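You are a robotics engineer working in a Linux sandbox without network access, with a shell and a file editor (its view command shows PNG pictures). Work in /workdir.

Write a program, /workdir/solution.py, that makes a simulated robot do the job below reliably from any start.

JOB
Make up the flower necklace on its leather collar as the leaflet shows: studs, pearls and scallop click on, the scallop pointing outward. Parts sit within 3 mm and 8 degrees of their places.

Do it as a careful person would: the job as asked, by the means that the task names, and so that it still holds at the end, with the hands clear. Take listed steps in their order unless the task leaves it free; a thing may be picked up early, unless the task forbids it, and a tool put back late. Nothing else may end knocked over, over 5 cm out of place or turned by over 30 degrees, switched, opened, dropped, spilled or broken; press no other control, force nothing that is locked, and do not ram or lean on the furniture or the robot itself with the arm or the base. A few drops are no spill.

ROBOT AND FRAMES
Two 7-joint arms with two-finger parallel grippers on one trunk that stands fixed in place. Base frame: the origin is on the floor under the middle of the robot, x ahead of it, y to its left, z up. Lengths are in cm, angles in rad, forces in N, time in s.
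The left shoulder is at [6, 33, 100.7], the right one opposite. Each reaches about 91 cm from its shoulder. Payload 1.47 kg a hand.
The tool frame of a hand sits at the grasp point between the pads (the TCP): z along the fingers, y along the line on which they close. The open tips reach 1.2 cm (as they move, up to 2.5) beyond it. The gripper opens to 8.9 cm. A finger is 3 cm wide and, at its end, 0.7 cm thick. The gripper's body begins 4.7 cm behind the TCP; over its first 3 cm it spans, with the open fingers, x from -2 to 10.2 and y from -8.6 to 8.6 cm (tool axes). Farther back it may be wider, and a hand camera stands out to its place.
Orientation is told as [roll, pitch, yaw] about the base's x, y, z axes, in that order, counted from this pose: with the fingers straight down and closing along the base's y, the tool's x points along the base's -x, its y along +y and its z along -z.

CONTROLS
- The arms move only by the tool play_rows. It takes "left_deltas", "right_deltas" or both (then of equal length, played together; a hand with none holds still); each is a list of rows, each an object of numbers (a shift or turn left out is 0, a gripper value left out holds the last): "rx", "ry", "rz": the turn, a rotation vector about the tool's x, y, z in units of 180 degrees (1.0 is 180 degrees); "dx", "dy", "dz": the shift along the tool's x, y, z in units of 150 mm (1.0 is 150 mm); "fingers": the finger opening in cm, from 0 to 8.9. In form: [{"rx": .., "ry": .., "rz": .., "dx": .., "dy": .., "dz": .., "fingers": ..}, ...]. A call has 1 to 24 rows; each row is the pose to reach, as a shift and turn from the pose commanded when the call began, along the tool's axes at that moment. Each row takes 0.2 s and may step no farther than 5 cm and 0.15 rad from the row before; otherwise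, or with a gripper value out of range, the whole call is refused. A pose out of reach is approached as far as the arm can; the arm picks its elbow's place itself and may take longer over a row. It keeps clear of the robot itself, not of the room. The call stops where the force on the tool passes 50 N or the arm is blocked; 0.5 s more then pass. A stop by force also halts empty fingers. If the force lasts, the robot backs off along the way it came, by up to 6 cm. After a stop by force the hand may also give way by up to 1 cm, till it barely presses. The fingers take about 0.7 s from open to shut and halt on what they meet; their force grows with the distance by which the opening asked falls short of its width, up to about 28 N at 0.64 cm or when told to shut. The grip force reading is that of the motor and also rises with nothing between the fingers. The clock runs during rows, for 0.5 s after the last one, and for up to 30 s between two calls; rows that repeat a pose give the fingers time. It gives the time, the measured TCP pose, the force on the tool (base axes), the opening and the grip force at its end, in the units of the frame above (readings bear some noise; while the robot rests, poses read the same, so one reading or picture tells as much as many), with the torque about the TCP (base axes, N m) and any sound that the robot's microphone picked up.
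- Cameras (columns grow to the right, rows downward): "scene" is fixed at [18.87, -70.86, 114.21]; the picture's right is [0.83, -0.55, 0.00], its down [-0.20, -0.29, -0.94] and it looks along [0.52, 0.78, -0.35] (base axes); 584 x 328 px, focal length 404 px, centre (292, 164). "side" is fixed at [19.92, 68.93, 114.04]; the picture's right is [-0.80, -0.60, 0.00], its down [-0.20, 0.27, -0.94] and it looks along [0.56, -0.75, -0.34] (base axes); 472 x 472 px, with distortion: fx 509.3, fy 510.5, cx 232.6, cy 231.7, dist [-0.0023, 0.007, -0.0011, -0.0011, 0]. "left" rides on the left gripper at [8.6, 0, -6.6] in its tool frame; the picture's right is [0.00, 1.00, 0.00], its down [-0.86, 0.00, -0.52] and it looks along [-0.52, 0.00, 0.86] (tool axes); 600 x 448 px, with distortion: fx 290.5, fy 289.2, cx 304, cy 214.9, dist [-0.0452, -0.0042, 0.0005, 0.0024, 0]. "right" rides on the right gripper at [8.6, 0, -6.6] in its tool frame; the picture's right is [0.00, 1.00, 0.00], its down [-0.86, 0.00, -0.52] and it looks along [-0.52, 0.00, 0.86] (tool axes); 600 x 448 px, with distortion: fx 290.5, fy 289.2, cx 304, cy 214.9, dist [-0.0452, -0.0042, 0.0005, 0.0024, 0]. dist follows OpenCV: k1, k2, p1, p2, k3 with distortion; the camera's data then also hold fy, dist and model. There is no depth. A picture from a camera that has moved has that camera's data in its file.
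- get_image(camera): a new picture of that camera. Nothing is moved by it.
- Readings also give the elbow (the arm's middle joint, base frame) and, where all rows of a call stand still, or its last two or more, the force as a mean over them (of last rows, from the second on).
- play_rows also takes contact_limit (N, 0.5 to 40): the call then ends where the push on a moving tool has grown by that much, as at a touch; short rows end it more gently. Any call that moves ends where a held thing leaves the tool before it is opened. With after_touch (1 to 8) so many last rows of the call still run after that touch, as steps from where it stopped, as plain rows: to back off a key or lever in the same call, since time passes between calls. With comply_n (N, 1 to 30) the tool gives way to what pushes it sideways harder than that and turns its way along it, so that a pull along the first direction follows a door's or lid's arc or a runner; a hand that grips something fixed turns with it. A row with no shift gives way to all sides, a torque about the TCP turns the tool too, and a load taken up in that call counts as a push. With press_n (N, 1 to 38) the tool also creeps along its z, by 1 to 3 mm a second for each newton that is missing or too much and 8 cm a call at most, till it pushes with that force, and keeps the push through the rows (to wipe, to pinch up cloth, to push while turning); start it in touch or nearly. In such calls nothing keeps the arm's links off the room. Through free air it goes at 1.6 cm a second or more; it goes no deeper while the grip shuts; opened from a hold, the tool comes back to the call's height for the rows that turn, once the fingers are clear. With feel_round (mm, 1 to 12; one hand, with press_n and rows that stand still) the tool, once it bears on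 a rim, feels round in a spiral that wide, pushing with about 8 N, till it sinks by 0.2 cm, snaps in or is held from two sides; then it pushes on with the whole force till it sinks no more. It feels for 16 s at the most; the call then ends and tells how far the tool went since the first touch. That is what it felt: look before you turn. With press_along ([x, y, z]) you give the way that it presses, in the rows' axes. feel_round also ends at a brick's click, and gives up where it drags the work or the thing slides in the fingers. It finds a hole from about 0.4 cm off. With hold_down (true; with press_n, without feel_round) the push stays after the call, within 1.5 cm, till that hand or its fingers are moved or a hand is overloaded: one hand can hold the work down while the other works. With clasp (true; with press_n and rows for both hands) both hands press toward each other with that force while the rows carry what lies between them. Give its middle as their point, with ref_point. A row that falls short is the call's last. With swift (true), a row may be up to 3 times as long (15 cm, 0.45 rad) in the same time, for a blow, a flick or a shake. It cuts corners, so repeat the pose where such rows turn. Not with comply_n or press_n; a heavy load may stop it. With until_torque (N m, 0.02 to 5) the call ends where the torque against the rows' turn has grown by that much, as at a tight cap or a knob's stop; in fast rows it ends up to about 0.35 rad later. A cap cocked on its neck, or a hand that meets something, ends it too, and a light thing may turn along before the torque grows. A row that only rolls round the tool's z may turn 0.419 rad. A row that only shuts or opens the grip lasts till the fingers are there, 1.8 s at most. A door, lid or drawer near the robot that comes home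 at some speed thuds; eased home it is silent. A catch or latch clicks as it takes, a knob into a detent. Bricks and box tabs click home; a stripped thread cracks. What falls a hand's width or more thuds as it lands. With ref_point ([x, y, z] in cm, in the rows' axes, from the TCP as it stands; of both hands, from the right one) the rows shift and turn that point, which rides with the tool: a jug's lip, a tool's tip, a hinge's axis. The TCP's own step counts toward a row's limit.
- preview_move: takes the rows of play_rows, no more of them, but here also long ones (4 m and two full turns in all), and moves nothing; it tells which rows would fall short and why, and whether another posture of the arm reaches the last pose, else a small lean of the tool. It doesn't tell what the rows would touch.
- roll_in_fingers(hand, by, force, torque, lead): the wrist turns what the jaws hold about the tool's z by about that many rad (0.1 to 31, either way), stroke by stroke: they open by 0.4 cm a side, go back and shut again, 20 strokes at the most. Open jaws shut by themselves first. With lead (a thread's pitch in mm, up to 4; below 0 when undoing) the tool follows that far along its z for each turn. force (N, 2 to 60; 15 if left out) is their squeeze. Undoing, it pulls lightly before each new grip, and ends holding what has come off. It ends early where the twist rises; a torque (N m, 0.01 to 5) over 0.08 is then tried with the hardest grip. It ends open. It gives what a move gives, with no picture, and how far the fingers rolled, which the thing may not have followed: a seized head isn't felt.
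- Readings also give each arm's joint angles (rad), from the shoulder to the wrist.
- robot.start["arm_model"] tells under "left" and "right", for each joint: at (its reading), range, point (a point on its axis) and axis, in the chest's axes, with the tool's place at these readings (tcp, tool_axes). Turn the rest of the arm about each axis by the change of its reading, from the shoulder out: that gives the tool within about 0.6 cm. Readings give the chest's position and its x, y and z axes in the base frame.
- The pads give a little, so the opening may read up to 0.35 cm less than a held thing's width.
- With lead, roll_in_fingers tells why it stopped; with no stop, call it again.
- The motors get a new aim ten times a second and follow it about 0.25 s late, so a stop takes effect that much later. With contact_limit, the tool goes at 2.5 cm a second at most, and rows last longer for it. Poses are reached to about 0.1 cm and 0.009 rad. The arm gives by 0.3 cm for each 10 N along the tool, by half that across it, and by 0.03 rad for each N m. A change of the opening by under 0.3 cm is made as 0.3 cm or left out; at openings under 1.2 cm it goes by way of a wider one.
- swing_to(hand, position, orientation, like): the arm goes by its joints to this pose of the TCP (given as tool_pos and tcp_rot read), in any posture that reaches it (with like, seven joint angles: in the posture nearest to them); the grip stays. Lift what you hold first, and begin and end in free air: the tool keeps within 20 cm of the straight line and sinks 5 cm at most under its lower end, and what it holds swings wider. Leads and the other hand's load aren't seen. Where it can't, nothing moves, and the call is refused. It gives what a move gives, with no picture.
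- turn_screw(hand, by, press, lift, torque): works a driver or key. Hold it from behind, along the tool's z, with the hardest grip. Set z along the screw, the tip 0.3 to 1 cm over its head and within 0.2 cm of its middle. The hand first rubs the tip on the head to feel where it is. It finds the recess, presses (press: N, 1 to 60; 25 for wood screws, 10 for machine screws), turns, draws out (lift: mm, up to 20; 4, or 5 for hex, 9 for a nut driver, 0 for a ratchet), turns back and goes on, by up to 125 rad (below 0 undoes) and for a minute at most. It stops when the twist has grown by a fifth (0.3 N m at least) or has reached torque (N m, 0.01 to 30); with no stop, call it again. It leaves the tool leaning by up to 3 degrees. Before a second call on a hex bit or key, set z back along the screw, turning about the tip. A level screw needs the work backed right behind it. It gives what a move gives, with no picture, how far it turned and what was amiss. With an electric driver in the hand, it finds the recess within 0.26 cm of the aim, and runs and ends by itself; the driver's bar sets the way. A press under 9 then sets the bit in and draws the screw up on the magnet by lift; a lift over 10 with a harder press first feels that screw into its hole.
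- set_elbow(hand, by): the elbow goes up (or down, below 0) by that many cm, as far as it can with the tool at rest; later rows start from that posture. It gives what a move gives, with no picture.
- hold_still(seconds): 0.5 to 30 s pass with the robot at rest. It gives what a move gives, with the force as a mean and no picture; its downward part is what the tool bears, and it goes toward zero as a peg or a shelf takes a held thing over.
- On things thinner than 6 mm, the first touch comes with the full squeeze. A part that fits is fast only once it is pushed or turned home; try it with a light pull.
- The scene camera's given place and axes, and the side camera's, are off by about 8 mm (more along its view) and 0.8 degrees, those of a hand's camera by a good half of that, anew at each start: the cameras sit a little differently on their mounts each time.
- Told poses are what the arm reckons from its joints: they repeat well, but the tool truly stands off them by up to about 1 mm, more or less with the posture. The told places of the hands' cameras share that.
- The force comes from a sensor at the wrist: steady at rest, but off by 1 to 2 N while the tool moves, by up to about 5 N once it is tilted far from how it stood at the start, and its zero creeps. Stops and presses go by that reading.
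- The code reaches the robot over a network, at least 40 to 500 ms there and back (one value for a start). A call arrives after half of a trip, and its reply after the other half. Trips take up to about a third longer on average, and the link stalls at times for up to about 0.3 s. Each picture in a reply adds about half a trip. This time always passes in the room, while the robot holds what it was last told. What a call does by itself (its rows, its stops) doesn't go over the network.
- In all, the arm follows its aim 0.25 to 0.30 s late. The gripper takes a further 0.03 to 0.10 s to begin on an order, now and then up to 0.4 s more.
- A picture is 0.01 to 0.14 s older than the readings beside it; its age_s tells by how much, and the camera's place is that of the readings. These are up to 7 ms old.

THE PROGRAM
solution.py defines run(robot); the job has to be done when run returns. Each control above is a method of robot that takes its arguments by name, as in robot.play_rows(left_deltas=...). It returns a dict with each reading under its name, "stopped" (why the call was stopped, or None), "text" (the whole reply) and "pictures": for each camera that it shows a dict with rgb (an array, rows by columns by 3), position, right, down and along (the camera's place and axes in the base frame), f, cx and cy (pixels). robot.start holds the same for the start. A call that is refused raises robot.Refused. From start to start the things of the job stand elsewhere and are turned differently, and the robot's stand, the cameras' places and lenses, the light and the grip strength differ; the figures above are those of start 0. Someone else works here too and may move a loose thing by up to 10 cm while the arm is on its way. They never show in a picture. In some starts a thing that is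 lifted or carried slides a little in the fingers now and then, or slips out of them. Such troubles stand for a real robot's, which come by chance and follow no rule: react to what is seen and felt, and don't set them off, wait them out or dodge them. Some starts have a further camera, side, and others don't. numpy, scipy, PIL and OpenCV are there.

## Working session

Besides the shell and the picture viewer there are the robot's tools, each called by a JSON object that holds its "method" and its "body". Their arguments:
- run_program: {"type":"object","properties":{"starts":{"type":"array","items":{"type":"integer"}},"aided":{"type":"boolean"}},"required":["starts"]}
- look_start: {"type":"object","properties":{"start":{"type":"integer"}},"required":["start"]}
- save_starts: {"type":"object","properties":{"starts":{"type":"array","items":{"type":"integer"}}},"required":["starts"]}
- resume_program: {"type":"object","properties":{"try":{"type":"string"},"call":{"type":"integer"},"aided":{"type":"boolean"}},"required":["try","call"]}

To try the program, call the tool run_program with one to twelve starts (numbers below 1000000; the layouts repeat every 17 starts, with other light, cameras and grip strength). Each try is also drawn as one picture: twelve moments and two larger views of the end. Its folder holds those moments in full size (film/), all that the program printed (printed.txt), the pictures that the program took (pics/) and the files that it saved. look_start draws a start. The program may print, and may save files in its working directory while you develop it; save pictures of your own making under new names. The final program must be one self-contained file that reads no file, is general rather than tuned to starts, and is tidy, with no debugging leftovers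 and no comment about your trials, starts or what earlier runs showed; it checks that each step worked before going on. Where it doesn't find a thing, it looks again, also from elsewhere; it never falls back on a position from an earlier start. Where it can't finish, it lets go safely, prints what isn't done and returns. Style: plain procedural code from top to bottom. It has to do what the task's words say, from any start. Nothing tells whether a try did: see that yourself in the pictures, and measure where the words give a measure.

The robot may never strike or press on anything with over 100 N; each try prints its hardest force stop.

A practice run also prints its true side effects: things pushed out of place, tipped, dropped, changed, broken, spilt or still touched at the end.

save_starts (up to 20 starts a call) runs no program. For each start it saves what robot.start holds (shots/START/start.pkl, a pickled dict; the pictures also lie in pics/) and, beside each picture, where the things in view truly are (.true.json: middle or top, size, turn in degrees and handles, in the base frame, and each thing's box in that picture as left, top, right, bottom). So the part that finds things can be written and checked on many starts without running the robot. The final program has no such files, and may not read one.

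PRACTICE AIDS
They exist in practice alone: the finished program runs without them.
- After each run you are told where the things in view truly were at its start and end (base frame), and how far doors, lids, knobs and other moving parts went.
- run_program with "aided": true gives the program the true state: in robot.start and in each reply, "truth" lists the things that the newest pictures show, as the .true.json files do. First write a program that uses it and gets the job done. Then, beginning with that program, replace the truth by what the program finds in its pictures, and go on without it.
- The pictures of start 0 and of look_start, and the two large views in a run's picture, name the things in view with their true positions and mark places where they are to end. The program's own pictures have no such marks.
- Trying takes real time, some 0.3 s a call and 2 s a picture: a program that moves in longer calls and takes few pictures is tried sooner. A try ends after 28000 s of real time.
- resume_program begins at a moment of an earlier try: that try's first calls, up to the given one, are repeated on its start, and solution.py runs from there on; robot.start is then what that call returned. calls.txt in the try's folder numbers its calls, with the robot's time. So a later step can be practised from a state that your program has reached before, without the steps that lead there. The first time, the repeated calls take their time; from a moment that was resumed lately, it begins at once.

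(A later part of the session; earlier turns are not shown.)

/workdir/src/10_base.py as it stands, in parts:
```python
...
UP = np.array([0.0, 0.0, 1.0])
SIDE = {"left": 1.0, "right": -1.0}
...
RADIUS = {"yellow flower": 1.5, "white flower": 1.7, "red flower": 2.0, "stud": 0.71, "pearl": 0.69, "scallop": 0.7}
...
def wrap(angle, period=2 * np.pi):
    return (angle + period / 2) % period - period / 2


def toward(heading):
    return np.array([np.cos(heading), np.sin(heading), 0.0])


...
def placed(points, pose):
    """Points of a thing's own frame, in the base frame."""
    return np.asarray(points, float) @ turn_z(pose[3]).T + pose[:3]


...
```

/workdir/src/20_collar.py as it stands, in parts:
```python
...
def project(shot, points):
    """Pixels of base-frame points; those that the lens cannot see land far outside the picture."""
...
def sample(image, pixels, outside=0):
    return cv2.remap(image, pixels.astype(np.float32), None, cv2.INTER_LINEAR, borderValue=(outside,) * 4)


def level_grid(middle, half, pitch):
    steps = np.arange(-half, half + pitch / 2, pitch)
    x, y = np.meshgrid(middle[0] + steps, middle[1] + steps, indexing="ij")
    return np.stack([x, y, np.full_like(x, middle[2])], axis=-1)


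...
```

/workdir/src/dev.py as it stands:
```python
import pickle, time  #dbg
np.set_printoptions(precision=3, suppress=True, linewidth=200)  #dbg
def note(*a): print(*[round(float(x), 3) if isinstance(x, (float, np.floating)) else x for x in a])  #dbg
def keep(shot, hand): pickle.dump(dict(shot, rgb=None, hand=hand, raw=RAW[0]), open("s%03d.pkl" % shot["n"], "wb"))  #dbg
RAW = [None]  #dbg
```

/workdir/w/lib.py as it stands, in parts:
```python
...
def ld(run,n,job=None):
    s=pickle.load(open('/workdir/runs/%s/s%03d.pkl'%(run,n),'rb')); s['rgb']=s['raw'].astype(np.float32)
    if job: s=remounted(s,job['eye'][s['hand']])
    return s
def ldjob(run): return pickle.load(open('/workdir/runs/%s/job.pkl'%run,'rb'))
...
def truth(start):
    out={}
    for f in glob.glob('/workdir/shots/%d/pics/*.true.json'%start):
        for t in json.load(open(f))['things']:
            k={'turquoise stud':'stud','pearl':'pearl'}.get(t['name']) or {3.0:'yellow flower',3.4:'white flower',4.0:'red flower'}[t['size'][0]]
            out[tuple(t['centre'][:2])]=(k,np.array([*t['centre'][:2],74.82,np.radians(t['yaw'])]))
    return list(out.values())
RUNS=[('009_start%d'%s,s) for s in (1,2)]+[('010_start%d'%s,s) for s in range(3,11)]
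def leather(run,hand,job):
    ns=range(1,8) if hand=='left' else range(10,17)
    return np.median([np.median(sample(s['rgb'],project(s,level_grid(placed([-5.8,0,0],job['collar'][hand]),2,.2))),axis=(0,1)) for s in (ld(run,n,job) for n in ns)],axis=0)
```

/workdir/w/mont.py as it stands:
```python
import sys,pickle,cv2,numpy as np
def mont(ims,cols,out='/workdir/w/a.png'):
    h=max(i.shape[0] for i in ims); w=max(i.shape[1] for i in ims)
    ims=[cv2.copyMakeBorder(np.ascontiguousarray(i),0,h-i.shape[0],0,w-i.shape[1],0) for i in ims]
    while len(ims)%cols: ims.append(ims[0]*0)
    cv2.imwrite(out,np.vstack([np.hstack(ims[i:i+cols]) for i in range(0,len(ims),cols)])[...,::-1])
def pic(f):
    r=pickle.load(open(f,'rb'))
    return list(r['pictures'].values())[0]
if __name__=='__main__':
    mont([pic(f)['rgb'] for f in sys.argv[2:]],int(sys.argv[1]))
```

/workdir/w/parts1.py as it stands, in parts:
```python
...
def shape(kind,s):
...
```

```bash
cd /workdir/src; cat > 30_parts.py <<'E'

# ------------------------------------------------------------------ the parts

def lathe(profile, at=(0.0, 0.0, 0.0)):
    return np.array([radius * toward(angle) + z * UP + at for radius, z in profile for angle in np.arange(24) * np.pi / 12])


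def dome(radius, foot, top, power=2.0):
    angles = np.linspace(0, 1.5, 7)
    return list(zip(radius * np.cos(angles) ** (2 / power), foot + (top - foot) * np.sin(angles) ** (2 / power)))


def convex_pieces(kind):
    """A part's shape in its own frame, as clouds of points whose hulls make it up."""
    if kind == "pearl":
        return [lathe([(0.468, 0.0), (0.618, 0.3)] + dome(0.678, 0.6, 1.292, 2.34))]
    if kind == "stud":
        return [lathe([(0.75, 0.0), (0.75, 0.3)] + dome(0.705, 0.766, 1.39, 2.04))]
    if kind == "scallop":
        fan = [(1.051, 0, 0) + 2.158 * toward(a) for a in np.linspace(-1.016, 1.016, 9)] + [(0.6, 0.652, 0), (0.6, -0.652, 0)]
        return [lathe([(0.697, 0.0)] + dome(0.697, 0.779, 0.9)), np.r_[fan, fan + 0.73 * UP]]
    petal = dome(0.358 * RADIUS[kind], 0.47, 0.96) + dome(0.358 * RADIUS[kind], 0.47, -0.02)[1:]
    return [lathe(petal, 0.65 * RADIUS[kind] * toward(k * np.pi / 3)) for k in range(6)] + [lathe([(0.65, 0.0), (0.65, 0.9)])]


SHAPES = {kind: convex_pieces(kind) for kind in RADIUS}


def silhouette(shot, kind, pose):
    """The points of a part (own frame) that form its outline in a picture, and the outline's normals."""
    hulls = []
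    for piece in SHAPES[kind]:
        flat = project(shot, placed(piece, pose))
        order = cv2.convexHull(np.float32(flat), returnPoints=False).ravel()
        order = np.r_[order, order[0]]
        sides = np.diff(flat[order], axis=0)
        lengths = np.linalg.norm(sides, axis=1) + 1e-9
        hulls.append((piece[order], flat[order], np.r_[0, np.cumsum(lengths)], sides @ [[0, -1], [1, 0]] / lengths[:, None]))
    points, normals = [], []
    for hull in hulls:
        corners, _, way, outward = hull
        marks = np.linspace(0, way[-1], int(np.clip(way[-1] / 1.3, 8, 200)), endpoint=False)
        along = np.stack([np.interp(marks, way, corners[:, k]) for k in range(3)], axis=1)
        pixels, free = project(shot, placed(along, pose)), np.ones(len(marks), bool)
        for other in hulls:
            if other is not hull:
                free &= (pixels @ other[3].T - (other[1][:-1] * other[3]).sum(axis=1)).max(axis=1) > 1.0
        points.append(along[free])
        normals.append(outward[np.searchsorted(way, marks, "right") - 1][free])
    return np.concatenate(points), np.concatenate(normals)


def nearest_edges(shot, pixels, normals, reach):
    """The sharpest change of colour along each normal, and whether there is one."""
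    steps = np.arange(-reach - 1, reach + 1.01, 0.25)
    lines = np.float32(pixels[:, None] + normals[:, None] * steps[:, None])
    tones = np.sqrt(np.maximum(cv2.remap(shot["rgb"], lines, None, cv2.INTER_CUBIC), 0) + 10)
    tones = tones - 0.5 * tones.mean(axis=2, keepdims=True)
    change = gaussian_filter1d(np.linalg.norm(tones[:, 8:] - tones[:, :-8], axis=2), 1.5, axis=1)
    best = change.argmax(axis=1)
    found = (best > 0) & (best < change.shape[1] - 1) & (change.max(axis=1) > 0.5)
    return pixels + normals * steps[4 + best, None], found


def fit_part(shots, kind, pose, z_slack=0.001):
    """The pose whose outline suits the pictures best, and the share of the outline that they confirm."""
    start = pose = np.array(pose, float)
    for reach in (4, 3, 2, 1.5):
        views, count = [], 0
        for shot in shots:
            points, normals = silhouette(shot, kind, pose)
            edges, found = nearest_edges(shot, project(shot, placed(points, pose)), normals, reach)
            views.append((shot, points[found], normals[found], edges[found]))
            count += len(points)

        def misfit(x):
            gaps = [((project(shot, placed(points, x)) - edges) * normals).sum(axis=1) for shot, points, normals, edges in views]
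            return np.concatenate(gaps + [(x - pose) * [0.5, 0.5, 0, 0.5 if "flower" in kind or kind == "scallop" else 1e3]])

        free = [0, 1, 3] if z_slack < 0.01 else [0, 1, 2, 3]
        result = least_squares(lambda step: np.r_[misfit(pose + step @ np.eye(4)[free]),
                                                  (pose + step @ np.eye(4)[free] - start)[2] / max(z_slack, 0.01)],
                               np.zeros(len(free)), loss="soft_l1", f_scale=reach / 5, ftol=1e-4)
        pose = pose + result.x @ np.eye(4)[free]
    return pose, (abs(result.fun[:-5]) < 0.9).sum() / count


def colour_maps(rgb):
    """Where a plan view (0.1 cm a pixel) has each of the parts' colours."""
    tone = np.log(rgb + 8)
    warm, gold = tone[..., 0] - tone[..., 1], tone[..., 1] - tone[..., 2]
    ground = cv2.medianBlur(np.uint8(np.clip(rgb[..., 2], 0, 255)), 61)
    white = (abs(warm - 0.05) < 0.15) & (abs(gold - 0.05) < 0.16) & (rgb[..., 2] > 1.3 * ground + 5)
    return {"red flower": (warm > 0.6) & (gold < 0.5), "white flower": white, "yellow flower": (gold > 0.72) & (warm < 0.45),
            "scallop": (abs(warm - 0.4) < 0.2) & (gold < 0.22), "stud": warm < -0.45, "pearl": white}


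def spot_parts(shot, middle, half):
    """The parts that a picture shows within half of the middle, taken to stand on the middle's level."""
    grid = level_grid(middle[:3] + 0.6 * UP, half + 3, 0.1)
    maps = colour_maps(sample(shot["rgb"], project(shot, grid)))
    away = np.hypot(*np.mgrid[-30:31, -30:31]) * 0.1
    angles = np.arange(72) * np.pi / 36
    parts = []
    for kind, colour in maps.items():
        radius = 1.35 if kind == "scallop" else RADIUS[kind]
        inner, outer = away < 0.75 * radius, abs(away - 1.2 * radius - 0.25) < 0.2
        score = cv2.filter2D(np.float32(colour), -1, inner / inner.sum() - outer / outer.sum())
        score = cv2.GaussianBlur(score, (0, 0), 1.5)[30:-30, 30:-30]
        for _ in range(24):
            _, best, _, (column, row) = cv2.minMaxLoc(score)
            if best < 0.45:
                break
            cv2.circle(score, (column, row), int(15 * radius), 0, -1)
            row, column = row + 30, column + 30
            pose = np.r_[grid[row, column, :2], middle[2], 0.0]
            if any(np.linalg.norm(pose[:2] - other[:2]) < RADIUS[name] for name, other in parts):
                continue
            around = (np.c_[np.sin(angles), np.cos(angles)] * 10)[None]
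            if kind == "scallop":
                cap = sample(np.float32(maps["yellow flower"]), around * 1.8 + [column, row])[0]
                pose[3] = np.angle(-cap @ np.exp(1j * angles))
                pose[:3] -= 1.85 * toward(pose[3])
            elif "flower" in kind:
                petals = sample(np.float32(colour), around * 0.9 * radius + [column, row])[0]
                pose[3] = np.angle(petals @ np.exp(6j * angles)) / 6
            pose, support = fit_part([shot], kind, pose, z_slack=0.3)
            SEEN.append((kind, pose, best, support))  #dbg
            if support > 0.55:
                parts.append((kind, pose))
    return parts
E
echo 'SEEN = []  #dbg' >> dev.py
cd ../w; cat > t1.py <<'E'
from lib import *
import lib,time
def drawp(im,sh,k,p,col=(0,255,0),sc=1,off=(0,0)):
    pts,_=silhouette(sh,k,p)
    for q in (project(sh,placed(pts,p))+.5-off)*sc-.5: cv2.circle(im,(int(round(q[0])),int(round(q[1]))),0,col,-1)
if __name__=='__main__':
  E={}
  for run,s in RUNS:
    job=ldjob(run); T=truth(s)
    for hand,ns in(('left',(8,9)),('right',(17,18))):
        L=leather(run,hand,job); g=np.float32(np.array([165,112,70])/L); c=job['collar'][hand]
        got=[]
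        for n in ns:
            sh=ld(run,n,job); sh['rgb']*=g; del SEEN[:]; t=time.time()
            ps=spot_parts(sh,np.array([c[0]-1,c[1]+SIDE[hand]*26,c[2]-.8]),22); t=time.time()-t
            got.append((sh,ps))
            for k,p,b,su in SEEN:
                m=[q for kk,q in T if kk==k and np.linalg.norm(q[:2]-p[:2])<.6]
                if m or k=='scallop': E.setdefault(k,[]).append([b,su,p[2]-c[2],np.degrees(wrap(p[3]-m[0][3],np.pi/3)) if 'flower' in k else 0])
                else: print('false',run,n,k,p,round(b,2),round(su,2))
        for k,q in T:
            if (q[1]>0)==(hand=='left') and not any(kk==k and np.linalg.norm(q[:2]-p[:2])<.6 for sh,ps in got for kk,p in ps): print('missed',run,k,q)
        zs=[]
        for k,p in got[0][1]:
            for k2,p2 in got[1][1]:
                if k==k2 and np.linalg.norm(p[:2]-p2[:2])<1:
                    f,su=fit_part([got[0][0],got[1][0]],k,(p+p2)/2*[1,1,1,0]+[0,0,0,p[3]],1.0); zs.append(f[2]-c[2])
        print(run,hand,round(t,2),np.array(zs).round(2))
  for k,v in E.items():
    v=np.array(v); print(k,len(v),np.percentile(v,5,axis=0),np.median(v,0),v.max(0))
E
python3 t1.py
```

```text
false 009_start1 8 white flower [50.378 31.223 75.128 -0.478] 0.78 0.24
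false 009_start1 8 white flower [47.44   2.788 72.276 -0.459] 0.75 0.28
false 009_start1 8 white flower [50.022 20.571 74.828  0.003] 0.74 0.27
false 009_start1 8 white flower [50.029  9.054 74.897 -0.045] 0.69 0.23
false 009_start1 8 white flower [88.347 26.3   74.827  0.486] 0.61 0.17
false 009_start1 8 white flower [50.667 45.19  74.897 -0.029] 0.57 0.22
false 009_start1 8 stud [66.844 19.179 72.262  0.   ] 0.94 1.0
false 009_start1 8 stud [61.228 35.955 70.323  0.   ] 0.84 0.52
false 009_start1 8 pearl [49.856 16.487 74.829 -0.   ] 0.75 0.48
false 009_start1 8 pearl [87.861 27.088 74.901  0.   ] 0.66 0.47
false 009_start1 8 pearl [48.834 36.96  74.863  0.   ] 0.65 0.22
false 009_start1 8 pearl [49.878 21.969 74.884 -0.   ] 0.63 0.15
false 009_start1 8 pearl [51.706 43.957 74.885  0.   ] 0.62 0.38
false 009_start1 8 pearl [49.47   3.403 74.861 -0.   ] 0.59 0.46
false 009_start1 8 pearl [49.288 33.599 74.842  0.   ] 0.58 0.57
false 009_start1 8 pearl [88.371 24.682 74.868  0.   ] 0.58 0.11
false 009_start1 8 pearl [58.358  8.473 73.053  0.   ] 0.58 0.53
false 009_start1 8 pearl [51.033 31.409 74.884  0.   ] 0.57 0.22
false 009_start1 8 pearl [88.036 25.958 74.89   0.   ] 0.57 0.18
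false 009_start1 8 pearl [49.063 37.448 74.889 -0.   ] 0.54 0.18
false 009_start1 8 pearl [49.296 18.376 74.887 -0.   ] 0.52 0.2
false 009_start1 8 pearl [49.81   9.631 74.887 -0.   ] 0.52 0.48
false 009_start1 8 pearl [88.394 23.823 74.895  0.   ] 0.49 0.18
false 009_start1 8 pearl [48.856 17.227 74.879  0.   ] 0.47 0.18
false 009_start1 8 pearl [49.804  9.627 74.885  0.   ] 0.47 0.48
false 009_start1 8 pearl [51.1   44.901 74.887  0.   ] 0.46 0.38
false 009_start1 9 white flower [48.91  39.197 73.362  0.488] 0.83 0.29
false 009_start1 9 white flower [50.014 20.107 75.095 -0.163] 0.75 0.27
false 009_start1 9 white flower [49.847 31.923 74.645 -0.001] 0.72 0.23
false 009_start1 9 white flower [51.118  7.207 74.908  0.573] 0.7 0.18
false 009_start1 9 white flower [88.298 25.972 74.11  -0.219] 0.56 0.22
false 009_start1 9 white flower [69.608  9.473 74.893 -0.468] 0.53 0.13
false 009_start1 9 white flower [62.394  9.209 75.475  0.006] 0.51 0.11
false 009_start1 9 white flower [65.994  8.991 74.932  0.095] 0.5 0.17
false 009_start1 9 white flower [48.665  6.066 74.871  0.327] 0.5 0.23
false 009_start1 9 white flower [50.043 35.42  74.821 -0.   ] 0.46 0.2
false 009_start1 9 white flower [49.464 27.55  74.908  0.529] 0.45 0.16
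false 009_start1 9 stud [61.635 32.826 71.558  0.   ] 0.95 1.0
false 009_start1 9 stud [66.378 16.05  70.417  0.   ] 0.92 0.9
false 009_start1 9 pearl [49.926 27.642 74.935  0.   ] 0.73 0.42
false 009_start1 9 pearl [87.833 27.159 74.868  0.   ] 0.71 0.53
false 009_start1 9 pearl [49.16  15.529 74.879 -0.   ] 0.69 0.29
false 009_start1 9 pearl [50.928 21.258 74.849 -0.   ] 0.67 0.22
false 009_start1 9 pearl [51.438  8.355 74.871  0.   ] 0.64 0.39
false 009_start1 9 pearl [77.559  9.605 74.881  0.   ] 0.64 0.11
false 009_start1 9 pearl [69.512  9.863 74.961  0.   ] 0.62 0.25
false 009_start1 9 pearl [73.768  9.266 74.87   0.   ] 0.61 0.16
false 009_start1 9 pearl [60.978  8.685 74.882  0.   ] 0.61 0.14
false 009_start1 9 pearl [66.912  9.335 74.812  0.   ] 0.6 0.23
false 009_start1 9 pearl [88.253 25.642 74.88  -0.   ] 0.59 0.2
false 009_start1 9 pearl [82.559  9.912 74.874 -0.   ] 0.59 0.11
false 009_start1 9 pearl [83.508 10.33  74.876 -0.   ] 0.59 0.24
false 009_start1 9 pearl [61.888  8.803 74.882 -0.   ] 0.59 0.14
false 009_start1 9 pearl [65.678  9.347 74.904  0.   ] 0.59 0.19
false 009_start1 9 pearl [72.593  9.771 74.871 -0.   ] 0.58 0.23
false 009_start1 9 pearl [49.392 19.359 74.858 -0.   ] 0.58 0.51
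false 009_start1 9 pearl [88.534 24.65  74.865  0.   ] 0.57 0.22
false 009_start1 9 pearl [70.427  9.637 74.752 -0.   ] 0.56 0.3
false 009_start1 9 pearl [49.89  28.665 74.903  0.   ] 0.53 0.38
false 009_start1 9 pearl [49.927 36.119 74.884 -0.   ] 0.53 0.15
missed 009_start1 stud [63.1   33.1   74.82  -1.763]
missed 009_start1 stud [67.5   19.2   74.82  -1.763]
009_start1 left 0.65 [-0.76 -0.73 -0.78 -0.76 -0.78]
false 009_start1 17 white flower [ 50.433 -12.654  74.851   0.483] 0.9 0.25
false 009_start1 17 white flower [ 50.547 -36.933  74.827  -0.053] 0.72 0.24
false 009_start1 17 white flower [ 50.58  -24.467  74.791   0.007] 0.71 0.29
false 009_start1 17 white flower [ 49.648 -45.298  74.416  -0.08 ] 0.7 0.33
false 009_start1 17 white flower [ 50.654 -32.686  74.847  -0.007] 0.63 0.27
false 009_start1 17 white flower [ 50.505 -30.289  74.693  -0.002] 0.61 0.26
false 009_start1 17 white flower [ 50.422 -27.024  74.611   0.004] 0.61 0.29
false 009_start1 17 white flower [ 50.095 -50.843  74.851  -0.255] 0.6 0.31
false 009_start1 17 stud [ 71.779 -36.626  71.349   0.   ] 0.95 1.0
false 009_start1 17 stud [ 79.273 -33.459  71.557   0.   ] 0.95 1.0
false 009_start1 17 stud [ 61.252 -32.938  70.97   -0.   ] 0.95 0.98
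false 009_start1 17 pearl [ 50.305 -20.695  74.788  -0.   ] 0.77 0.48
false 009_start1 17 pearl [ 49.844 -47.995  74.822   0.   ] 0.68 0.37
false 009_start1 17 pearl [49.464 -7.044 74.814  0.   ] 0.63 0.22
false 009_start1 17 pearl [ 51.023 -50.528  74.812  -0.   ] 0.61 0.29
false 009_start1 17 pearl [ 48.908 -10.577  74.8    -0.   ] 0.57 0.27
false 009_start1 17 pearl [ 50.598 -44.706  74.85    0.   ] 0.54 0.26
false 009_start1 17 pearl [ 58.958 -15.086  74.794   0.   ] 0.54 0.35
false 009_start1 17 pearl [ 49.737 -22.628  74.814  -0.   ] 0.54 0.18
false 009_start1 17 pearl [ 49.865 -45.321  74.82    0.   ] 0.54 0.38
false 009_start1 17 pearl [ 50.762 -13.891  74.823   0.   ] 0.52 0.37
false 009_start1 17 pearl [ 51.213 -37.107  74.799   0.   ] 0.52 0.22
false 009_start1 17 pearl [ 50.111 -37.558  74.806   0.   ] 0.5 0.24
false 009_start1 17 pearl [ 49.375 -44.468  74.832  -0.   ] 0.47 0.24
false 009_start1 17 pearl [ 51.03  -11.835  74.825   0.   ] 0.46 0.34
false 009_start1 17 pearl [ 50.001 -13.535  74.815   0.   ] 0.45 0.34
false 009_start1 18 white flower [ 47.74  -18.121  73.428   0.077] 0.77 0.36
false 009_start1 18 white flower [ 50.179 -35.802  74.828  -0.384] 0.72 0.21
false 009_start1 18 white flower [ 51.321 -44.87   75.662  -0.015] 0.65 0.26
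false 009_start1 18 white flower [ 50.992 -13.42   75.743   0.496] 0.64 0.35
false 009_start1 18 white flower [ 51.107 -40.326  75.438   0.012] 0.63 0.29
false 009_start1 18 white flower [ 69.326 -14.711  74.772  -0.331] 0.61 0.14
false 009_start1 18 white flower [ 51.847 -49.072  76.253  -0.019] 0.56 0.21
false 009_start1 18 white flower [ 65.086 -14.917  74.967   0.361] 0.51 0.25
false 009_start1 18 stud [ 71.785 -34.195  72.313   0.   ] 0.95 0.98
false 009_start1 18 stud [ 79.282 -30.847  71.367   0.   ] 0.95 0.93
false 009_start1 18 stud [ 61.243 -30.064  71.023  -0.   ] 0.94 0.95
false 009_start1 18 pearl [ 49.953 -31.633  74.784   0.   ] 0.75 0.45
false 009_start1 18 pearl [ 64.786 -14.524  74.812   0.   ] 0.63 0.14
false 009_start1 18 pearl [ 83.784 -15.255  74.812  -0.   ] 0.59 0.31
false 009_start1 18 pearl [ 70.401 -15.293  74.841  -0.   ] 0.59 0.25
false 009_start1 18 pearl [ 51.003 -14.201  74.81   -0.   ] 0.58 0.35
false 009_start1 18 pearl [ 69.39  -15.294  74.922  -0.   ] 0.58 0.2
false 009_start1 18 pearl [ 49.711 -19.256  74.799   0.   ] 0.58 0.25
false 009_start1 18 pearl [ 49.351 -32.535  74.807  -0.   ] 0.56 0.37
false 009_start1 18 pearl [ 49.696 -34.516  74.791   0.   ] 0.55 0.25
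false 009_start1 18 pearl [ 49.511 -24.136  74.803   0.   ] 0.48 0.27
false 009_start1 18 pearl [ 51.012 -11.695  74.805  -0.   ] 0.48 0.33
false 009_start1 18 pearl [ 48.915 -18.466  74.814   0.   ] 0.47 0.42
false 009_start1 18 pearl [ 49.105 -20.068  74.809  -0.   ] 0.47 0.32
false 009_start1 18 pearl [ 50.221 -48.1    74.812   0.   ] 0.46 0.15
false 009_start1 18 pearl [ 65.761 -14.655  74.813   0.   ] 0.46 0.16
false 009_start1 18 pearl [ 50.988 -35.875  74.817   0.   ] 0.46 0.22
missed 009_start1 stud [ 63.    -31.8    74.82   -1.187]
missed 009_start1 stud [ 71.9   -35.     74.82   -1.187]
missed 009_start1 stud [ 78.4   -32.4    74.82   -1.187]
009_start1 right 0.52 [-0.68 -0.66 -0.62 -0.64 -0.69 -0.67]
false 009_start2 8 white flower [48.402 40.718 74.896  0.498] 0.74 0.19
false 009_start2 8 white flower [49.146 15.611 75.028 -0.01 ] 0.7 0.19
false 009_start2 8 white flower [49.168 13.036 75.094 -0.036] 0.66 0.18
false 009_start2 8 white flower [47.863  0.383 74.085 -0.679] 0.57 0.34
false 009_start2 8 pearl [59.436  9.16  74.817 -0.   ] 0.6 0.31
false 009_start2 8 pearl [48.735 12.101 74.921 -0.   ] 0.58 0.28
false 009_start2 8 pearl [51.843 33.828 74.928  0.   ] 0.56 0.32
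false 009_start2 8 pearl [48.805 16.544 74.907  0.   ] 0.53 0.31
false 009_start2 8 pearl [49.241 40.336 74.948  0.   ] 0.5 0.2
false 009_start2 9 white flower [51.111  5.956 74.948  0.496] 0.75 0.19
false 009_start2 9 white flower [48.475 16.166 74.902 -0.455] 0.75 0.19
false 009_start2 9 stud [67.832 18.817 70.622  0.   ] 0.95 0.92
false 009_start2 9 stud [59.925 34.065 71.698 -0.   ] 0.95 0.92
false 009_start2 9 pearl [74.627  9.224 74.946 -0.   ] 0.65 0.14
false 009_start2 9 pearl [72.792  9.09  74.944  0.   ] 0.64 0.14
false 009_start2 9 pearl [51.032  6.681 74.916  0.   ] 0.58 0.32
false 009_start2 9 pearl [50.533  5.865 74.938  0.   ] 0.58 0.41
false 009_start2 9 pearl [79.329  9.499 74.962  0.   ] 0.54 0.18
false 009_start2 9 pearl [80.807  9.35  74.892  0.   ] 0.53 0.16
false 009_start2 9 pearl [49.265 16.586 74.947  0.   ] 0.52 0.18
false 009_start2 9 pearl [51.269  6.053 74.943  0.   ] 0.49 0.2
false 009_start2 9 pearl [74.144  8.32  74.943 -0.   ] 0.46 0.0
missed 009_start2 stud [61.5   34.1   74.82  -1.571]
009_start2 left 0.3 [-0.75 -0.72 -0.76 -0.75 -0.73]
false 009_start2 17 white flower [ 87.509 -32.233  75.337   0.063] 0.79 0.25
false 009_start2 17 white flower [ 48.68  -41.643  74.752  -0.084] 0.75 0.19
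false 009_start2 17 white flower [48.678 -8.475 74.892  0.133] 0.72 0.25
false 009_start2 17 white flower [ 49.301 -22.641  74.935   0.116] 0.71 0.13
false 009_start2 17 white flower [ 49.023 -14.999  74.875   0.039] 0.69 0.29
false 009_start2 17 white flower [ 48.842 -18.543  74.608  -0.014] 0.62 0.23
false 009_start2 17 white flower [ 48.595 -43.892  74.907   0.043] 0.6 0.18
false 009_start2 17 white flower [ 88.26  -29.918  74.558  -0.238] 0.58 0.21
false 009_start2 17 white flower [ 88.11  -27.     74.9     0.302] 0.46 0.09
false 009_start2 17 stud [ 70.576 -34.033  72.605   0.   ] 0.95 0.85
false 009_start2 17 stud [ 61.878 -27.836  72.161  -0.   ] 0.95 0.92
false 009_start2 17 stud [ 78.476 -33.433  71.759   0.   ] 0.95 0.93
false 009_start2 17 pearl [ 51.004 -12.004  74.936  -0.   ] 0.68 0.28
false 009_start2 17 pearl [ 61.942 -40.922  74.939   0.   ] 0.65 0.38
false 009_start2 17 pearl [ 49.157 -25.088  74.941   0.   ] 0.6 0.15
false 009_start2 17 pearl [ 88.335 -25.659  74.93   -0.   ] 0.59 0.14
false 009_start2 17 pearl [ 88.207 -33.409  74.842  -0.   ] 0.57 0.45
false 009_start2 17 pearl [ 88.177 -26.817  74.877  -0.   ] 0.56 0.23
false 009_start2 17 pearl [ 88.329 -24.721  74.907  -0.   ] 0.55 0.35
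false 009_start2 17 pearl [ 50.619 -10.942  74.931   0.   ] 0.51 0.41
false 009_start2 17 pearl [ 50.169 -23.776  74.897  -0.   ] 0.51 0.44
false 009_start2 17 pearl [ 59.539 -15.882  74.955  -0.   ] 0.49 0.42
false 009_start2 17 pearl [ 49.354 -41.138  74.94    0.   ] 0.48 0.22
false 009_start2 17 pearl [ 86.883 -32.624  74.866  -0.   ] 0.47 0.4
false 009_start2 17 pearl [ 88.565 -23.715  74.915  -0.   ] 0.47 0.19
false 009_start2 17 pearl [ 88.039 -27.813  74.964  -0.   ] 0.46 0.3
false 009_start2 17 pearl [ 58.793 -39.561  74.942   0.   ] 0.45 0.25
false 009_start2 18 white flower [ 87.557 -32.089  74.926  -0.237] 0.78 0.23
false 009_start2 18 white flower [ 48.936 -33.878  74.883   0.064] 0.7 0.21
false 009_start2 18 white flower [ 50.649 -11.494  75.632  -0.135] 0.64 0.3
false 009_start2 18 white flower [ 48.613 -25.586  74.939   0.086] 0.61 0.3
false 009_start2 18 white flower [ 48.795 -28.73   74.937   0.041] 0.61 0.27
false 009_start2 18 white flower [ 48.836 -31.448  74.883   0.038] 0.6 0.32
false 009_start2 18 white flower [ 51.141 -13.431  74.95   -0.497] 0.57 0.14
false 009_start2 18 white flower [ 88.157 -29.65   74.916  -0.241] 0.57 0.18
false 009_start2 18 white flower [ 48.913 -23.156  74.991  -0.419] 0.53 0.19
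false 009_start2 18 white flower [ 88.251 -26.823  74.952   0.276] 0.46 0.11
false 009_start2 18 stud [ 78.381 -31.195  71.958   0.   ] 0.95 0.79
false 009_start2 18 stud [ 70.494 -32.123  72.199   0.   ] 0.95 0.92
false 009_start2 18 pearl [ 88.806 -24.33   74.818  -0.   ] 0.6 0.1
false 009_start2 18 pearl [ 88.838 -25.525  74.287  -0.   ] 0.58 0.26
false 009_start2 18 pearl [ 51.09  -14.228  74.913  -0.   ] 0.57 0.33
false 009_start2 18 pearl [ 86.92  -32.665  74.887   0.   ] 0.55 0.4
false 009_start2 18 pearl [ 88.959 -23.081  74.944   0.   ] 0.53 0.24
false 009_start2 18 pearl [ 88.281 -27.001  74.909  -0.   ] 0.52 0.47
false 009_start2 18 pearl [ 51.05  -10.284  74.93    0.   ] 0.49 0.35
false 009_start2 18 pearl [ 88.029 -32.5    74.914   0.   ] 0.48 0.34
false 009_start2 18 pearl [ 58.646 -26.949  74.946   0.   ] 0.47 0.33
false 009_start2 18 pearl [ 53.173 -23.527  74.934  -0.   ] 0.47 0.13
false 009_start2 18 pearl [ 49.355 -34.552  74.938   0.   ] 0.46 0.15
false 009_start2 18 pearl [ 88.052 -27.726  75.117  -0.   ] 0.45 0.28
missed 009_start2 stud [ 63.    -27.6    74.82   -1.466]
missed 009_start2 stud [ 70.7   -33.2    74.82   -1.466]
missed 009_start2 stud [ 77.6   -32.4    74.82   -1.466]
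009_start2 right 0.51 [-0.8  -0.81 -0.77 -0.8  -0.79 -0.81]
false 010_start3 8 white flower [50.08  20.259 74.756 -0.459] 0.87 0.34
false 010_start3 8 white flower [50.775 31.141 75.695 -0.443] 0.75 0.29
false 010_start3 8 white flower [50.673 45.344 74.805  0.244] 0.73 0.21
false 010_start3 8 white flower [49.49   8.722 74.785 -0.035] 0.73 0.24
false 010_start3 8 white flower [49.444  5.917 74.862 -0.061] 0.71 0.24
false 010_start3 8 white flower [48.603 38.515 74.821 -0.355] 0.62 0.18
false 010_start3 8 white flower [48.846  1.021 74.809  0.111] 0.52 0.15
false 010_start3 8 white flower [49.125 16.902 74.798  0.524] 0.46 0.14
false 010_start3 8 stud [67.765 32.914 70.773  0.   ] 0.94 0.95
false 010_start3 8 pearl [49.494 16.303 74.776 -0.   ] 0.69 0.56
false 010_start3 8 pearl [50.922 44.751 74.827  0.   ] 0.62 0.51
false 010_start3 8 pearl [48.717 34.35  74.782 -0.   ] 0.61 0.38
false 010_start3 8 pearl [50.917 31.84  74.806  0.   ] 0.6 0.3
false 010_start3 8 pearl [48.602  4.392 74.821 -0.   ] 0.57 0.38
false 010_start3 8 pearl [48.83  38.089 74.804 -0.   ] 0.55 0.35
false 010_start3 8 pearl [50.909 20.798 74.8   -0.   ] 0.51 0.15
false 010_start3 8 pearl [49.543 20.796 74.8    0.   ] 0.51 0.15
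false 010_start3 8 pearl [48.746  0.87  74.77  -0.   ] 0.51 0.35
false 010_start3 8 pearl [49.695  9.464 74.806 -0.   ] 0.51 0.32
false 010_start3 8 pearl [48.785 17.727 74.8   -0.   ] 0.47 0.13
< truncated lines 220-715 >
...rt8 stud [ 73.9   -32.8    74.82   -1.641]
010_start8 right 0.48 [-0.74 -0.68 -0.74 -0.74 -0.72]
false 010_start9 8 white flower [50.036 30.909 74.809  0.547] 0.87 0.29
false 010_start9 8 white flower [48.659 20.984 73.183 -0.513] 0.84 0.37
false 010_start9 8 white flower [49.722  5.147 74.852 -0.182] 0.84 0.19
false 010_start9 8 white flower [49.881  9.405 74.868 -0.074] 0.79 0.19
false 010_start9 8 white flower [50.463 45.148 74.737 -0.001] 0.76 0.21
false 010_start9 8 white flower [48.852 38.661 74.758 -0.108] 0.66 0.2
false 010_start9 8 stud [66.005 36.521 71.989  0.   ] 0.94 0.59
false 010_start9 8 pearl [49.638 16.8   74.731  0.   ] 0.78 0.57
false 010_start9 8 pearl [48.937  2.267 74.611 -0.   ] 0.67 0.59
false 010_start9 8 pearl [49.831 10.025 74.746 -0.   ] 0.59 0.34
false 010_start9 8 pearl [59.169  9.001 74.603  0.   ] 0.58 0.27
false 010_start9 8 pearl [49.661 22.403 74.745 -0.   ] 0.57 0.15
false 010_start9 8 pearl [48.465 33.695 74.73   0.   ] 0.57 0.2
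false 010_start9 8 pearl [56.599 34.311 74.774 -0.   ] 0.57 0.34
false 010_start9 8 pearl [49.035 38.038 74.743 -0.   ] 0.55 0.2
false 010_start9 8 pearl [49.513  8.704 74.761  0.   ] 0.55 0.2
false 010_start9 8 pearl [50.901 44.924 74.75   0.   ] 0.54 0.28
false 010_start9 8 pearl [50.821 30.695 74.744  0.   ] 0.54 0.12
false 010_start9 8 pearl [49.38   6.218 74.744 -0.   ] 0.53 0.24
false 010_start9 8 pearl [56.313  0.989 74.712 -0.   ] 0.53 0.33
false 010_start9 8 pearl [48.808 37.996 74.706  0.   ] 0.51 0.45
false 010_start9 8 pearl [49.407 30.231 74.745 -0.   ] 0.51 0.18
false 010_start9 8 pearl [49.369 18.775 74.753 -0.   ] 0.5 0.2
false 010_start9 9 white flower [48.411 32.471 72.881  0.506] 0.77 0.36
false 010_start9 9 white flower [48.691 12.046 74.733 -0.017] 0.69 0.26
false 010_start9 9 white flower [48.682  7.385 74.871 -0.585] 0.65 0.32
false 010_start9 9 white flower [50.453 20.988 75.064 -0.033] 0.61 0.18
false 010_start9 9 white flower [49.885 35.346 74.714  0.   ] 0.5 0.22
false 010_start9 9 white flower [47.262 18.011 73.507  0.443] 0.46 0.26
false 010_start9 9 stud [74.992 19.936 71.023 -0.   ] 0.94 0.84
false 010_start9 9 pearl [49.645 27.805 74.744  0.   ] 0.73 0.39
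false 010_start9 9 pearl [49.07  18.234 74.687 -0.   ] 0.67 0.61
false 010_start9 9 pearl [49.75  36.193 74.744 -0.   ] 0.64 0.15
false 010_start9 9 pearl [50.826 21.147 74.762  0.   ] 0.63 0.36
false 010_start9 9 pearl [51.234  6.693 74.742 -0.   ] 0.57 0.2
false 010_start9 9 pearl [49.355 11.982 74.746  0.   ] 0.57 0.12
false 010_start9 9 pearl [49.171 30.408 74.728 -0.   ] 0.55 0.2
false 010_start9 9 pearl [49.294 28.964 74.738  0.   ] 0.52 0.27
false 010_start9 9 pearl [51.877 12.688 74.757 -0.   ] 0.49 0.33
false 010_start9 9 pearl [59.46   9.479 74.739 -0.   ] 0.46 0.37
false 010_start9 9 pearl [56.166 16.798 74.735  0.   ] 0.46 0.31
false 010_start9 9 pearl [49.032  7.413 74.752  0.   ] 0.45 0.28
010_start9 left 0.41 [-0.64 -0.66 -0.61 -0.63 -0.61 -0.66]
false 010_start9 17 white flower [ 50.02  -12.703  74.362   0.115] 0.89 0.32
false 010_start9 17 white flower [ 50.666 -36.888  74.863   0.125] 0.79 0.23
false 010_start9 17 white flower [ 48.464 -23.95   72.429   0.012] 0.69 0.25
false 010_start9 17 white flower [ 48.475 -33.107  72.474  -0.003] 0.62 0.25
false 010_start9 17 white flower [ 49.133 -27.939  73.151   0.119] 0.59 0.16
false 010_start9 17 white flower [ 50.279 -44.597  75.15    0.26 ] 0.48 0.3
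false 010_start9 17 white flower [ 50.519 -51.085  74.744   0.076] 0.48 0.25
false 010_start9 17 stud [ 65.395 -33.315  73.196   0.   ] 0.95 0.72
false 010_start9 17 stud [ 72.94  -33.439  72.381   0.   ] 0.95 0.7
false 010_start9 17 stud [ 56.419 -26.751  71.322  -0.   ] 0.94 0.93
false 010_start9 17 pearl [ 50.558 -20.402  74.758  -0.   ] 0.75 0.49
false 010_start9 17 pearl [ 52.057 -42.408  76.668  -0.   ] 0.74 0.54
false 010_start9 17 pearl [ 49.895 -46.21   74.787  -0.   ] 0.64 0.52
false 010_start9 17 pearl [ 50.946 -50.316  74.801  -0.   ] 0.59 0.39
false 010_start9 17 pearl [ 54.482 -41.882  74.804   0.   ] 0.59 0.33
false 010_start9 17 pearl [54.845 -8.768 74.797 -0.   ] 0.58 0.29
false 010_start9 17 pearl [ 49.978 -22.359  74.816  -0.   ] 0.55 0.22
false 010_start9 17 pearl [ 50.984 -13.645  74.816   0.   ] 0.54 0.34
false 010_start9 17 pearl [ 49.627 -48.027  74.731  -0.   ] 0.54 0.44
false 010_start9 17 pearl [ 50.526 -37.723  74.819  -0.   ] 0.53 0.36
false 010_start9 17 pearl [ 48.77  -49.424  74.808  -0.   ] 0.52 0.32
false 010_start9 17 pearl [ 50.239 -12.41   74.811  -0.   ] 0.5 0.34
false 010_start9 17 pearl [ 51.29  -37.436  74.815   0.   ] 0.49 0.21
false 010_start9 17 pearl [ 50.641 -43.49   75.228   0.   ] 0.47 0.42
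false 010_start9 17 pearl [ 51.53  -12.918  74.814  -0.   ] 0.46 0.17
false 010_start9 18 white flower [ 50.159 -35.629  74.784  -0.561] 0.64 0.28
false 010_start9 18 white flower [ 50.809 -44.788  74.74    0.335] 0.58 0.13
false 010_start9 18 white flower [ 50.88  -39.86   74.824   0.274] 0.55 0.12
false 010_start9 18 white flower [ 50.832 -51.08   74.839   0.3  ] 0.53 0.08
false 010_start9 18 white flower [48.407 -9.866 74.782 -0.299] 0.52 0.23
false 010_start9 18 white flower [ 51.548 -15.737  74.779  -0.734] 0.5 0.15
false 010_start9 18 white flower [ 49.587 -19.421  74.744   0.003] 0.49 0.32
false 010_start9 18 pearl [ 50.472 -31.556  74.79   -0.   ] 0.78 0.41
false 010_start9 18 pearl [ 51.152 -10.978  74.804  -0.   ] 0.73 0.29
false 010_start9 18 pearl [ 51.071 -15.907  74.806   0.   ] 0.72 0.32
false 010_start9 18 pearl [ 48.97  -16.674  74.768  -0.   ] 0.63 0.36
false 010_start9 18 pearl [ 49.338 -20.254  74.682  -0.   ] 0.62 0.42
false 010_start9 18 pearl [ 49.752 -22.38   74.803  -0.   ] 0.62 0.39
false 010_start9 18 pearl [ 54.863 -24.767  74.818  -0.   ] 0.61 0.32
false 010_start9 18 pearl [ 49.951 -34.318  74.815  -0.   ] 0.6 0.22
false 010_start9 18 pearl [ 49.97  -20.319  74.784   0.   ] 0.58 0.32
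false 010_start9 18 pearl [ 51.235 -23.278  75.494  -0.   ] 0.58 0.44
false 010_start9 18 pearl [ 49.205 -10.482  74.812   0.   ] 0.56 0.14
false 010_start9 18 pearl [ 50.948 -37.275  74.877  -0.   ] 0.55 0.17
false 010_start9 18 pearl [ 49.713 -18.767  75.211   0.   ] 0.53 0.59
false 010_start9 18 pearl [ 49.638 -26.872  74.795   0.   ] 0.53 0.12
false 010_start9 18 pearl [ 51.054 -39.243  74.922  -0.   ] 0.51 0.24
false 010_start9 18 pearl [ 50.951 -40.722  74.827  -0.   ] 0.5 0.22
false 010_start9 18 pearl [ 50.757 -35.133  74.826   0.   ] 0.49 0.32
false 010_start9 18 pearl [ 51.172 -16.595  74.822   0.   ] 0.49 0.28
missed 010_start9 stud [ 58.8   -26.5    74.82   -1.536]
010_start9 right 0.51 [-0.76 -0.73 -0.77 -0.78 -0.74]
false 010_start10 8 white flower [50.431 20.701 74.659 -0.123] 0.71 0.24
false 010_start10 8 white flower [50.83  31.09  74.712  0.568] 0.71 0.28
false 010_start10 8 white flower [49.477  6.383 74.018 -0.053] 0.68 0.3
false 010_start10 8 white flower [50.324  9.018 74.709 -0.046] 0.65 0.19
false 010_start10 8 white flower [49.901 38.778 74.762 -0.058] 0.64 0.16
false 010_start10 8 white flower [50.575 25.239 74.707  0.016] 0.62 0.23
false 010_start10 8 white flower [50.885 28.741 75.078  0.019] 0.6 0.25
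false 010_start10 8 white flower [51.005 45.194 74.705  0.273] 0.57 0.24
false 010_start10 8 white flower [49.695  0.914 74.754  0.027] 0.5 0.22
false 010_start10 8 pearl [50.194 16.466 74.639 -0.   ] 0.74 0.48
false 010_start10 8 pearl [49.394 34.118 74.712  0.   ] 0.66 0.3
false 010_start10 8 pearl [51.05  44.822 74.692  0.   ] 0.65 0.46
false 010_start10 8 pearl [49.797  4.922 74.67   0.   ] 0.65 0.35
false 010_start10 8 pearl [49.183  1.086 74.706  0.   ] 0.57 0.2
false 010_start10 8 pearl [50.06   9.595 74.687 -0.   ] 0.55 0.5
false 010_start10 8 pearl [49.719 39.516 74.729 -0.   ] 0.54 0.18
false 010_start10 8 pearl [49.835 18.667 74.72  -0.   ] 0.54 0.22
false 010_start10 8 pearl [49.81  37.987 74.707 -0.   ] 0.53 0.38
false 010_start10 8 pearl [51.014  6.985 74.737 -0.   ] 0.49 0.37
false 010_start10 9 white flower [48.762  6.494 74.727  0.529] 0.8 0.19
false 010_start10 9 white flower [49.95  32.204 74.201 -0.178] 0.71 0.19
false 010_start10 9 white flower [51.239 36.328 75.513  0.018] 0.61 0.24
false 010_start10 9 white flower [51.784 41.428 76.129  0.02 ] 0.61 0.23
false 010_start10 9 white flower [51.447 38.948 75.747  0.022] 0.61 0.24
false 010_start10 9 white flower [46.916 46.496 70.954  0.532] 0.59 0.33
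false 010_start10 9 white flower [49.112 16.431 74.74   0.435] 0.5 0.14
false 010_start10 9 stud [71.694 17.285 70.182  0.   ] 0.95 0.93
false 010_start10 9 stud [59.802 30.033 70.728 -0.   ] 0.95 1.0
false 010_start10 9 pearl [50.09  27.541 74.713 -0.   ] 0.73 0.52
false 010_start10 9 pearl [50.951 10.26  74.776  0.   ] 0.67 0.39
false 010_start10 9 pearl [82.622  9.379 74.719 -0.   ] 0.64 0.18
false 010_start10 9 pearl [49.717 19.948 74.718  0.   ] 0.63 0.32
false 010_start10 9 pearl [62.165  8.803 74.727  0.   ] 0.63 0.14
false 010_start10 9 pearl [66.769  9.445 74.783  0.   ] 0.63 0.14
false 010_start10 9 pearl [69.417  9.792 74.882  0.   ] 0.61 0.16
false 010_start10 9 pearl [49.398 15.858 74.746 -0.   ] 0.59 0.17
false 010_start10 9 pearl [73.185  9.925 74.74  -0.   ] 0.59 0.23
false 010_start10 9 pearl [65.589  9.225 74.727  0.   ] 0.58 0.14
false 010_start10 9 pearl [48.94  16.968 74.709  0.   ] 0.58 0.2
false 010_start10 9 pearl [78.646 10.034 74.662  0.   ] 0.57 0.18
false 010_start10 9 pearl [51.01   6.941 74.714  0.   ] 0.57 0.32
false 010_start10 9 pearl [50.202  9.245 74.711 -0.   ] 0.57 0.22
false 010_start10 9 pearl [76.916  9.713 74.535  0.   ] 0.56 0.26
false 010_start10 9 pearl [83.793  9.476 74.732  0.   ] 0.55 0.29
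false 010_start10 9 pearl [49.216 29.968 74.732 -0.   ] 0.55 0.18
false 010_start10 9 pearl [80.162  9.95  74.72   0.   ] 0.55 0.16
false 010_start10 9 pearl [74.935  9.775 74.715  0.   ] 0.54 0.11
false 010_start10 9 pearl [49.77  28.512 74.737  0.   ] 0.53 0.28
false 010_start10 9 pearl [81.38   9.864 74.721  0.   ] 0.52 0.22
false 010_start10 9 pearl [49.308 15.145 74.73  -0.   ] 0.48 0.2
missed 010_start10 stud [61.9   30.6   74.82  -1.309]
010_start10 left 0.54 [-0.73 -0.79 -0.67 -0.75 -0.7 ]
false 010_start10 17 white flower [ 50.722 -51.     74.767   0.229] 0.85 0.27
false 010_start10 17 white flower [ 51.885 -13.459  76.592  -0.416] 0.85 0.42
false 010_start10 17 white flower [ 87.384 -16.309  74.764  -0.058] 0.78 0.3
false 010_start10 17 white flower [ 50.17  -43.453  75.13    0.075] 0.75 0.21
false 010_start10 17 white flower [ 48.019 -37.558  72.444   0.47 ] 0.71 0.45
false 010_start10 17 white flower [ 47.192 -24.241  71.519  -0.499] 0.69 0.36
false 010_start10 17 white flower [ 47.384 -31.638  71.674  -0.567] 0.59 0.29
false 010_start10 17 white flower [ 47.214 -27.096  71.508   0.512] 0.59 0.3
false 010_start10 17 white flower [ 47.488 -34.287  71.809   0.552] 0.57 0.32
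false 010_start10 17 white flower [ 87.652 -13.921  74.801   0.136] 0.54 0.16
false 010_start10 17 white flower [ 49.448 -10.028  74.785   0.063] 0.48 0.14
false 010_start10 17 stud [ 66.224 -37.312  71.342  -0.   ] 0.95 1.0
false 010_start10 17 stud [ 73.831 -40.408  70.828  -0.   ] 0.94 0.95
false 010_start10 17 stud [ 61.149 -27.537  71.175  -0.   ] 0.94 1.0
false 010_start10 17 pearl [ 49.819 -20.587  74.766  -0.   ] 0.78 0.48
false 010_start10 17 pearl [49.071 -9.241 74.681  0.   ] 0.65 0.48
false 010_start10 17 pearl [ 48.694 -46.871  74.772  -0.   ] 0.62 0.24
false 010_start10 17 pearl [88.444 -9.845 74.745 -0.   ] 0.6 0.28
false 010_start10 17 pearl [88.807 -8.197 74.742 -0.   ] 0.57 0.28
false 010_start10 17 pearl [ 88.227 -10.792  74.755  -0.   ] 0.56 0.31
false 010_start10 17 pearl [ 86.817 -17.159  74.745   0.   ] 0.56 0.4
false 010_start10 17 pearl [ 50.92  -50.029  74.779   0.   ] 0.55 0.34
false 010_start10 17 pearl [ 49.328 -39.118  74.754   0.   ] 0.55 0.29
false 010_start10 17 pearl [ 58.853 -14.916  74.228  -0.   ] 0.55 0.42
false 010_start10 17 pearl [ 48.852 -43.396  74.758   0.   ] 0.54 0.17
false 010_start10 17 pearl [ 49.223 -46.059  74.749  -0.   ] 0.53 0.37
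false 010_start10 17 pearl [88.765 -7.364 74.783  0.   ] 0.52 0.17
false 010_start10 17 pearl [ 49.556 -22.804  74.74    0.   ] 0.52 0.15
false 010_start10 17 pearl [ 49.346 -44.818  74.759  -0.   ] 0.52 0.17
false 010_start10 17 pearl [ 87.729 -17.02   74.717  -0.   ] 0.49 0.4
false 010_start10 17 pearl [ 87.986 -11.789  74.737  -0.   ] 0.48 0.39
false 010_start10 18 white flower [ 87.926 -15.858  75.172   0.227] 0.87 0.39
false 010_start10 18 white flower [ 48.812 -19.932  74.762   0.073] 0.72 0.27
false 010_start10 18 white flower [ 49.867 -36.262  74.623   0.026] 0.68 0.24
false 010_start10 18 white flower [ 50.557 -13.023  74.763  -0.178] 0.68 0.21
false 010_start10 18 white flower [ 47.467 -51.245  71.777  -0.5  ] 0.62 0.32
false 010_start10 18 white flower [ 46.691 -45.204  70.933  -0.508] 0.61 0.31
false 010_start10 18 white flower [ 47.632 -39.881  71.978   0.55 ] 0.59 0.31
false 010_start10 18 white flower [ 51.493 -13.319  76.603   0.304] 0.55 0.25
false 010_start10 18 white flower [ 52.338 -46.693  76.916  -0.014] 0.52 0.25
false 010_start10 18 white flower [ 49.036 -31.707  74.765   0.698] 0.5 0.15
false 010_start10 18 stud [ 66.317 -34.88   71.953   0.   ] 0.94 0.98
false 010_start10 18 pearl [ 69.456 -14.36   74.762   0.   ] 0.83 0.14
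false 010_start10 18 pearl [ 89.016 -18.314  74.46   -0.   ] 0.82 0.26
false 010_start10 18 pearl [ 49.609 -31.531  74.759  -0.   ] 0.73 0.45
false 010_start10 18 pearl [ 51.739 -20.473  74.783   0.   ] 0.6 0.22
false 010_start10 18 pearl [ 86.84  -17.136  74.725   0.   ] 0.59 0.53
false 010_start10 18 pearl [ 49.22  -32.737  74.731   0.   ] 0.58 0.35
false 010_start10 18 pearl [ 49.36  -34.52   74.755   0.   ] 0.55 0.25
false 010_start10 18 pearl [ 89.215 -14.797  74.734   0.   ] 0.54 0.33
false 010_start10 18 pearl [ 49.636 -20.019  74.76   -0.   ] 0.54 0.15
false 010_start10 18 pearl [ 50.798 -13.926  74.762  -0.   ] 0.54 0.31
false 010_start10 18 pearl [ 48.66  -24.747  74.754   0.   ] 0.5 0.1
false 010_start10 18 pearl [ 87.319 -14.967  74.748  -0.   ] 0.48 0.41
false 010_start10 18 pearl [ 50.827 -11.049  74.763  -0.   ] 0.48 0.37
missed 010_start10 stud [ 62.9   -27.3    74.82   -1.937]
missed 010_start10 stud [ 67.2   -35.7    74.82   -1.937]
010_start10 right 0.5 [-0.73 -0.69 -0.73 -0.74 -0.73]
red flower 20 [ 0.901  0.991 -0.991 -0.66 ] [ 0.973  1.    -0.811  0.017] [ 0.995  1.    -0.614  0.65 ]
white flower 36 [ 0.826  0.926 -1.012 -0.539] [ 0.905  1.    -0.832  0.112] [ 0.947  1.    -0.596  0.656]
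yellow flower 34 [ 0.713  0.988 -1.056 -0.639] [ 0.974  1.    -0.812  0.077] [ 0.988  1.    -0.621  0.591]
pearl 114 [ 0.884  0.991 -0.851  0.   ] [ 0.923  1.    -0.776  0.   ] [ 0.942  1.    -0.336  0.   ]
scallop 18 [ 0.72   0.573 -2.025  0.   ] [ 0.911  0.877 -0.897  0.   ] [ 0.953  0.991 -0.249  0.   ]
stud 15 [ 0.815  0.545 -2.816  0.   ] [ 0.94   0.927 -1.983  0.   ] [ 0.949  1.    -0.785  0.   ]
```

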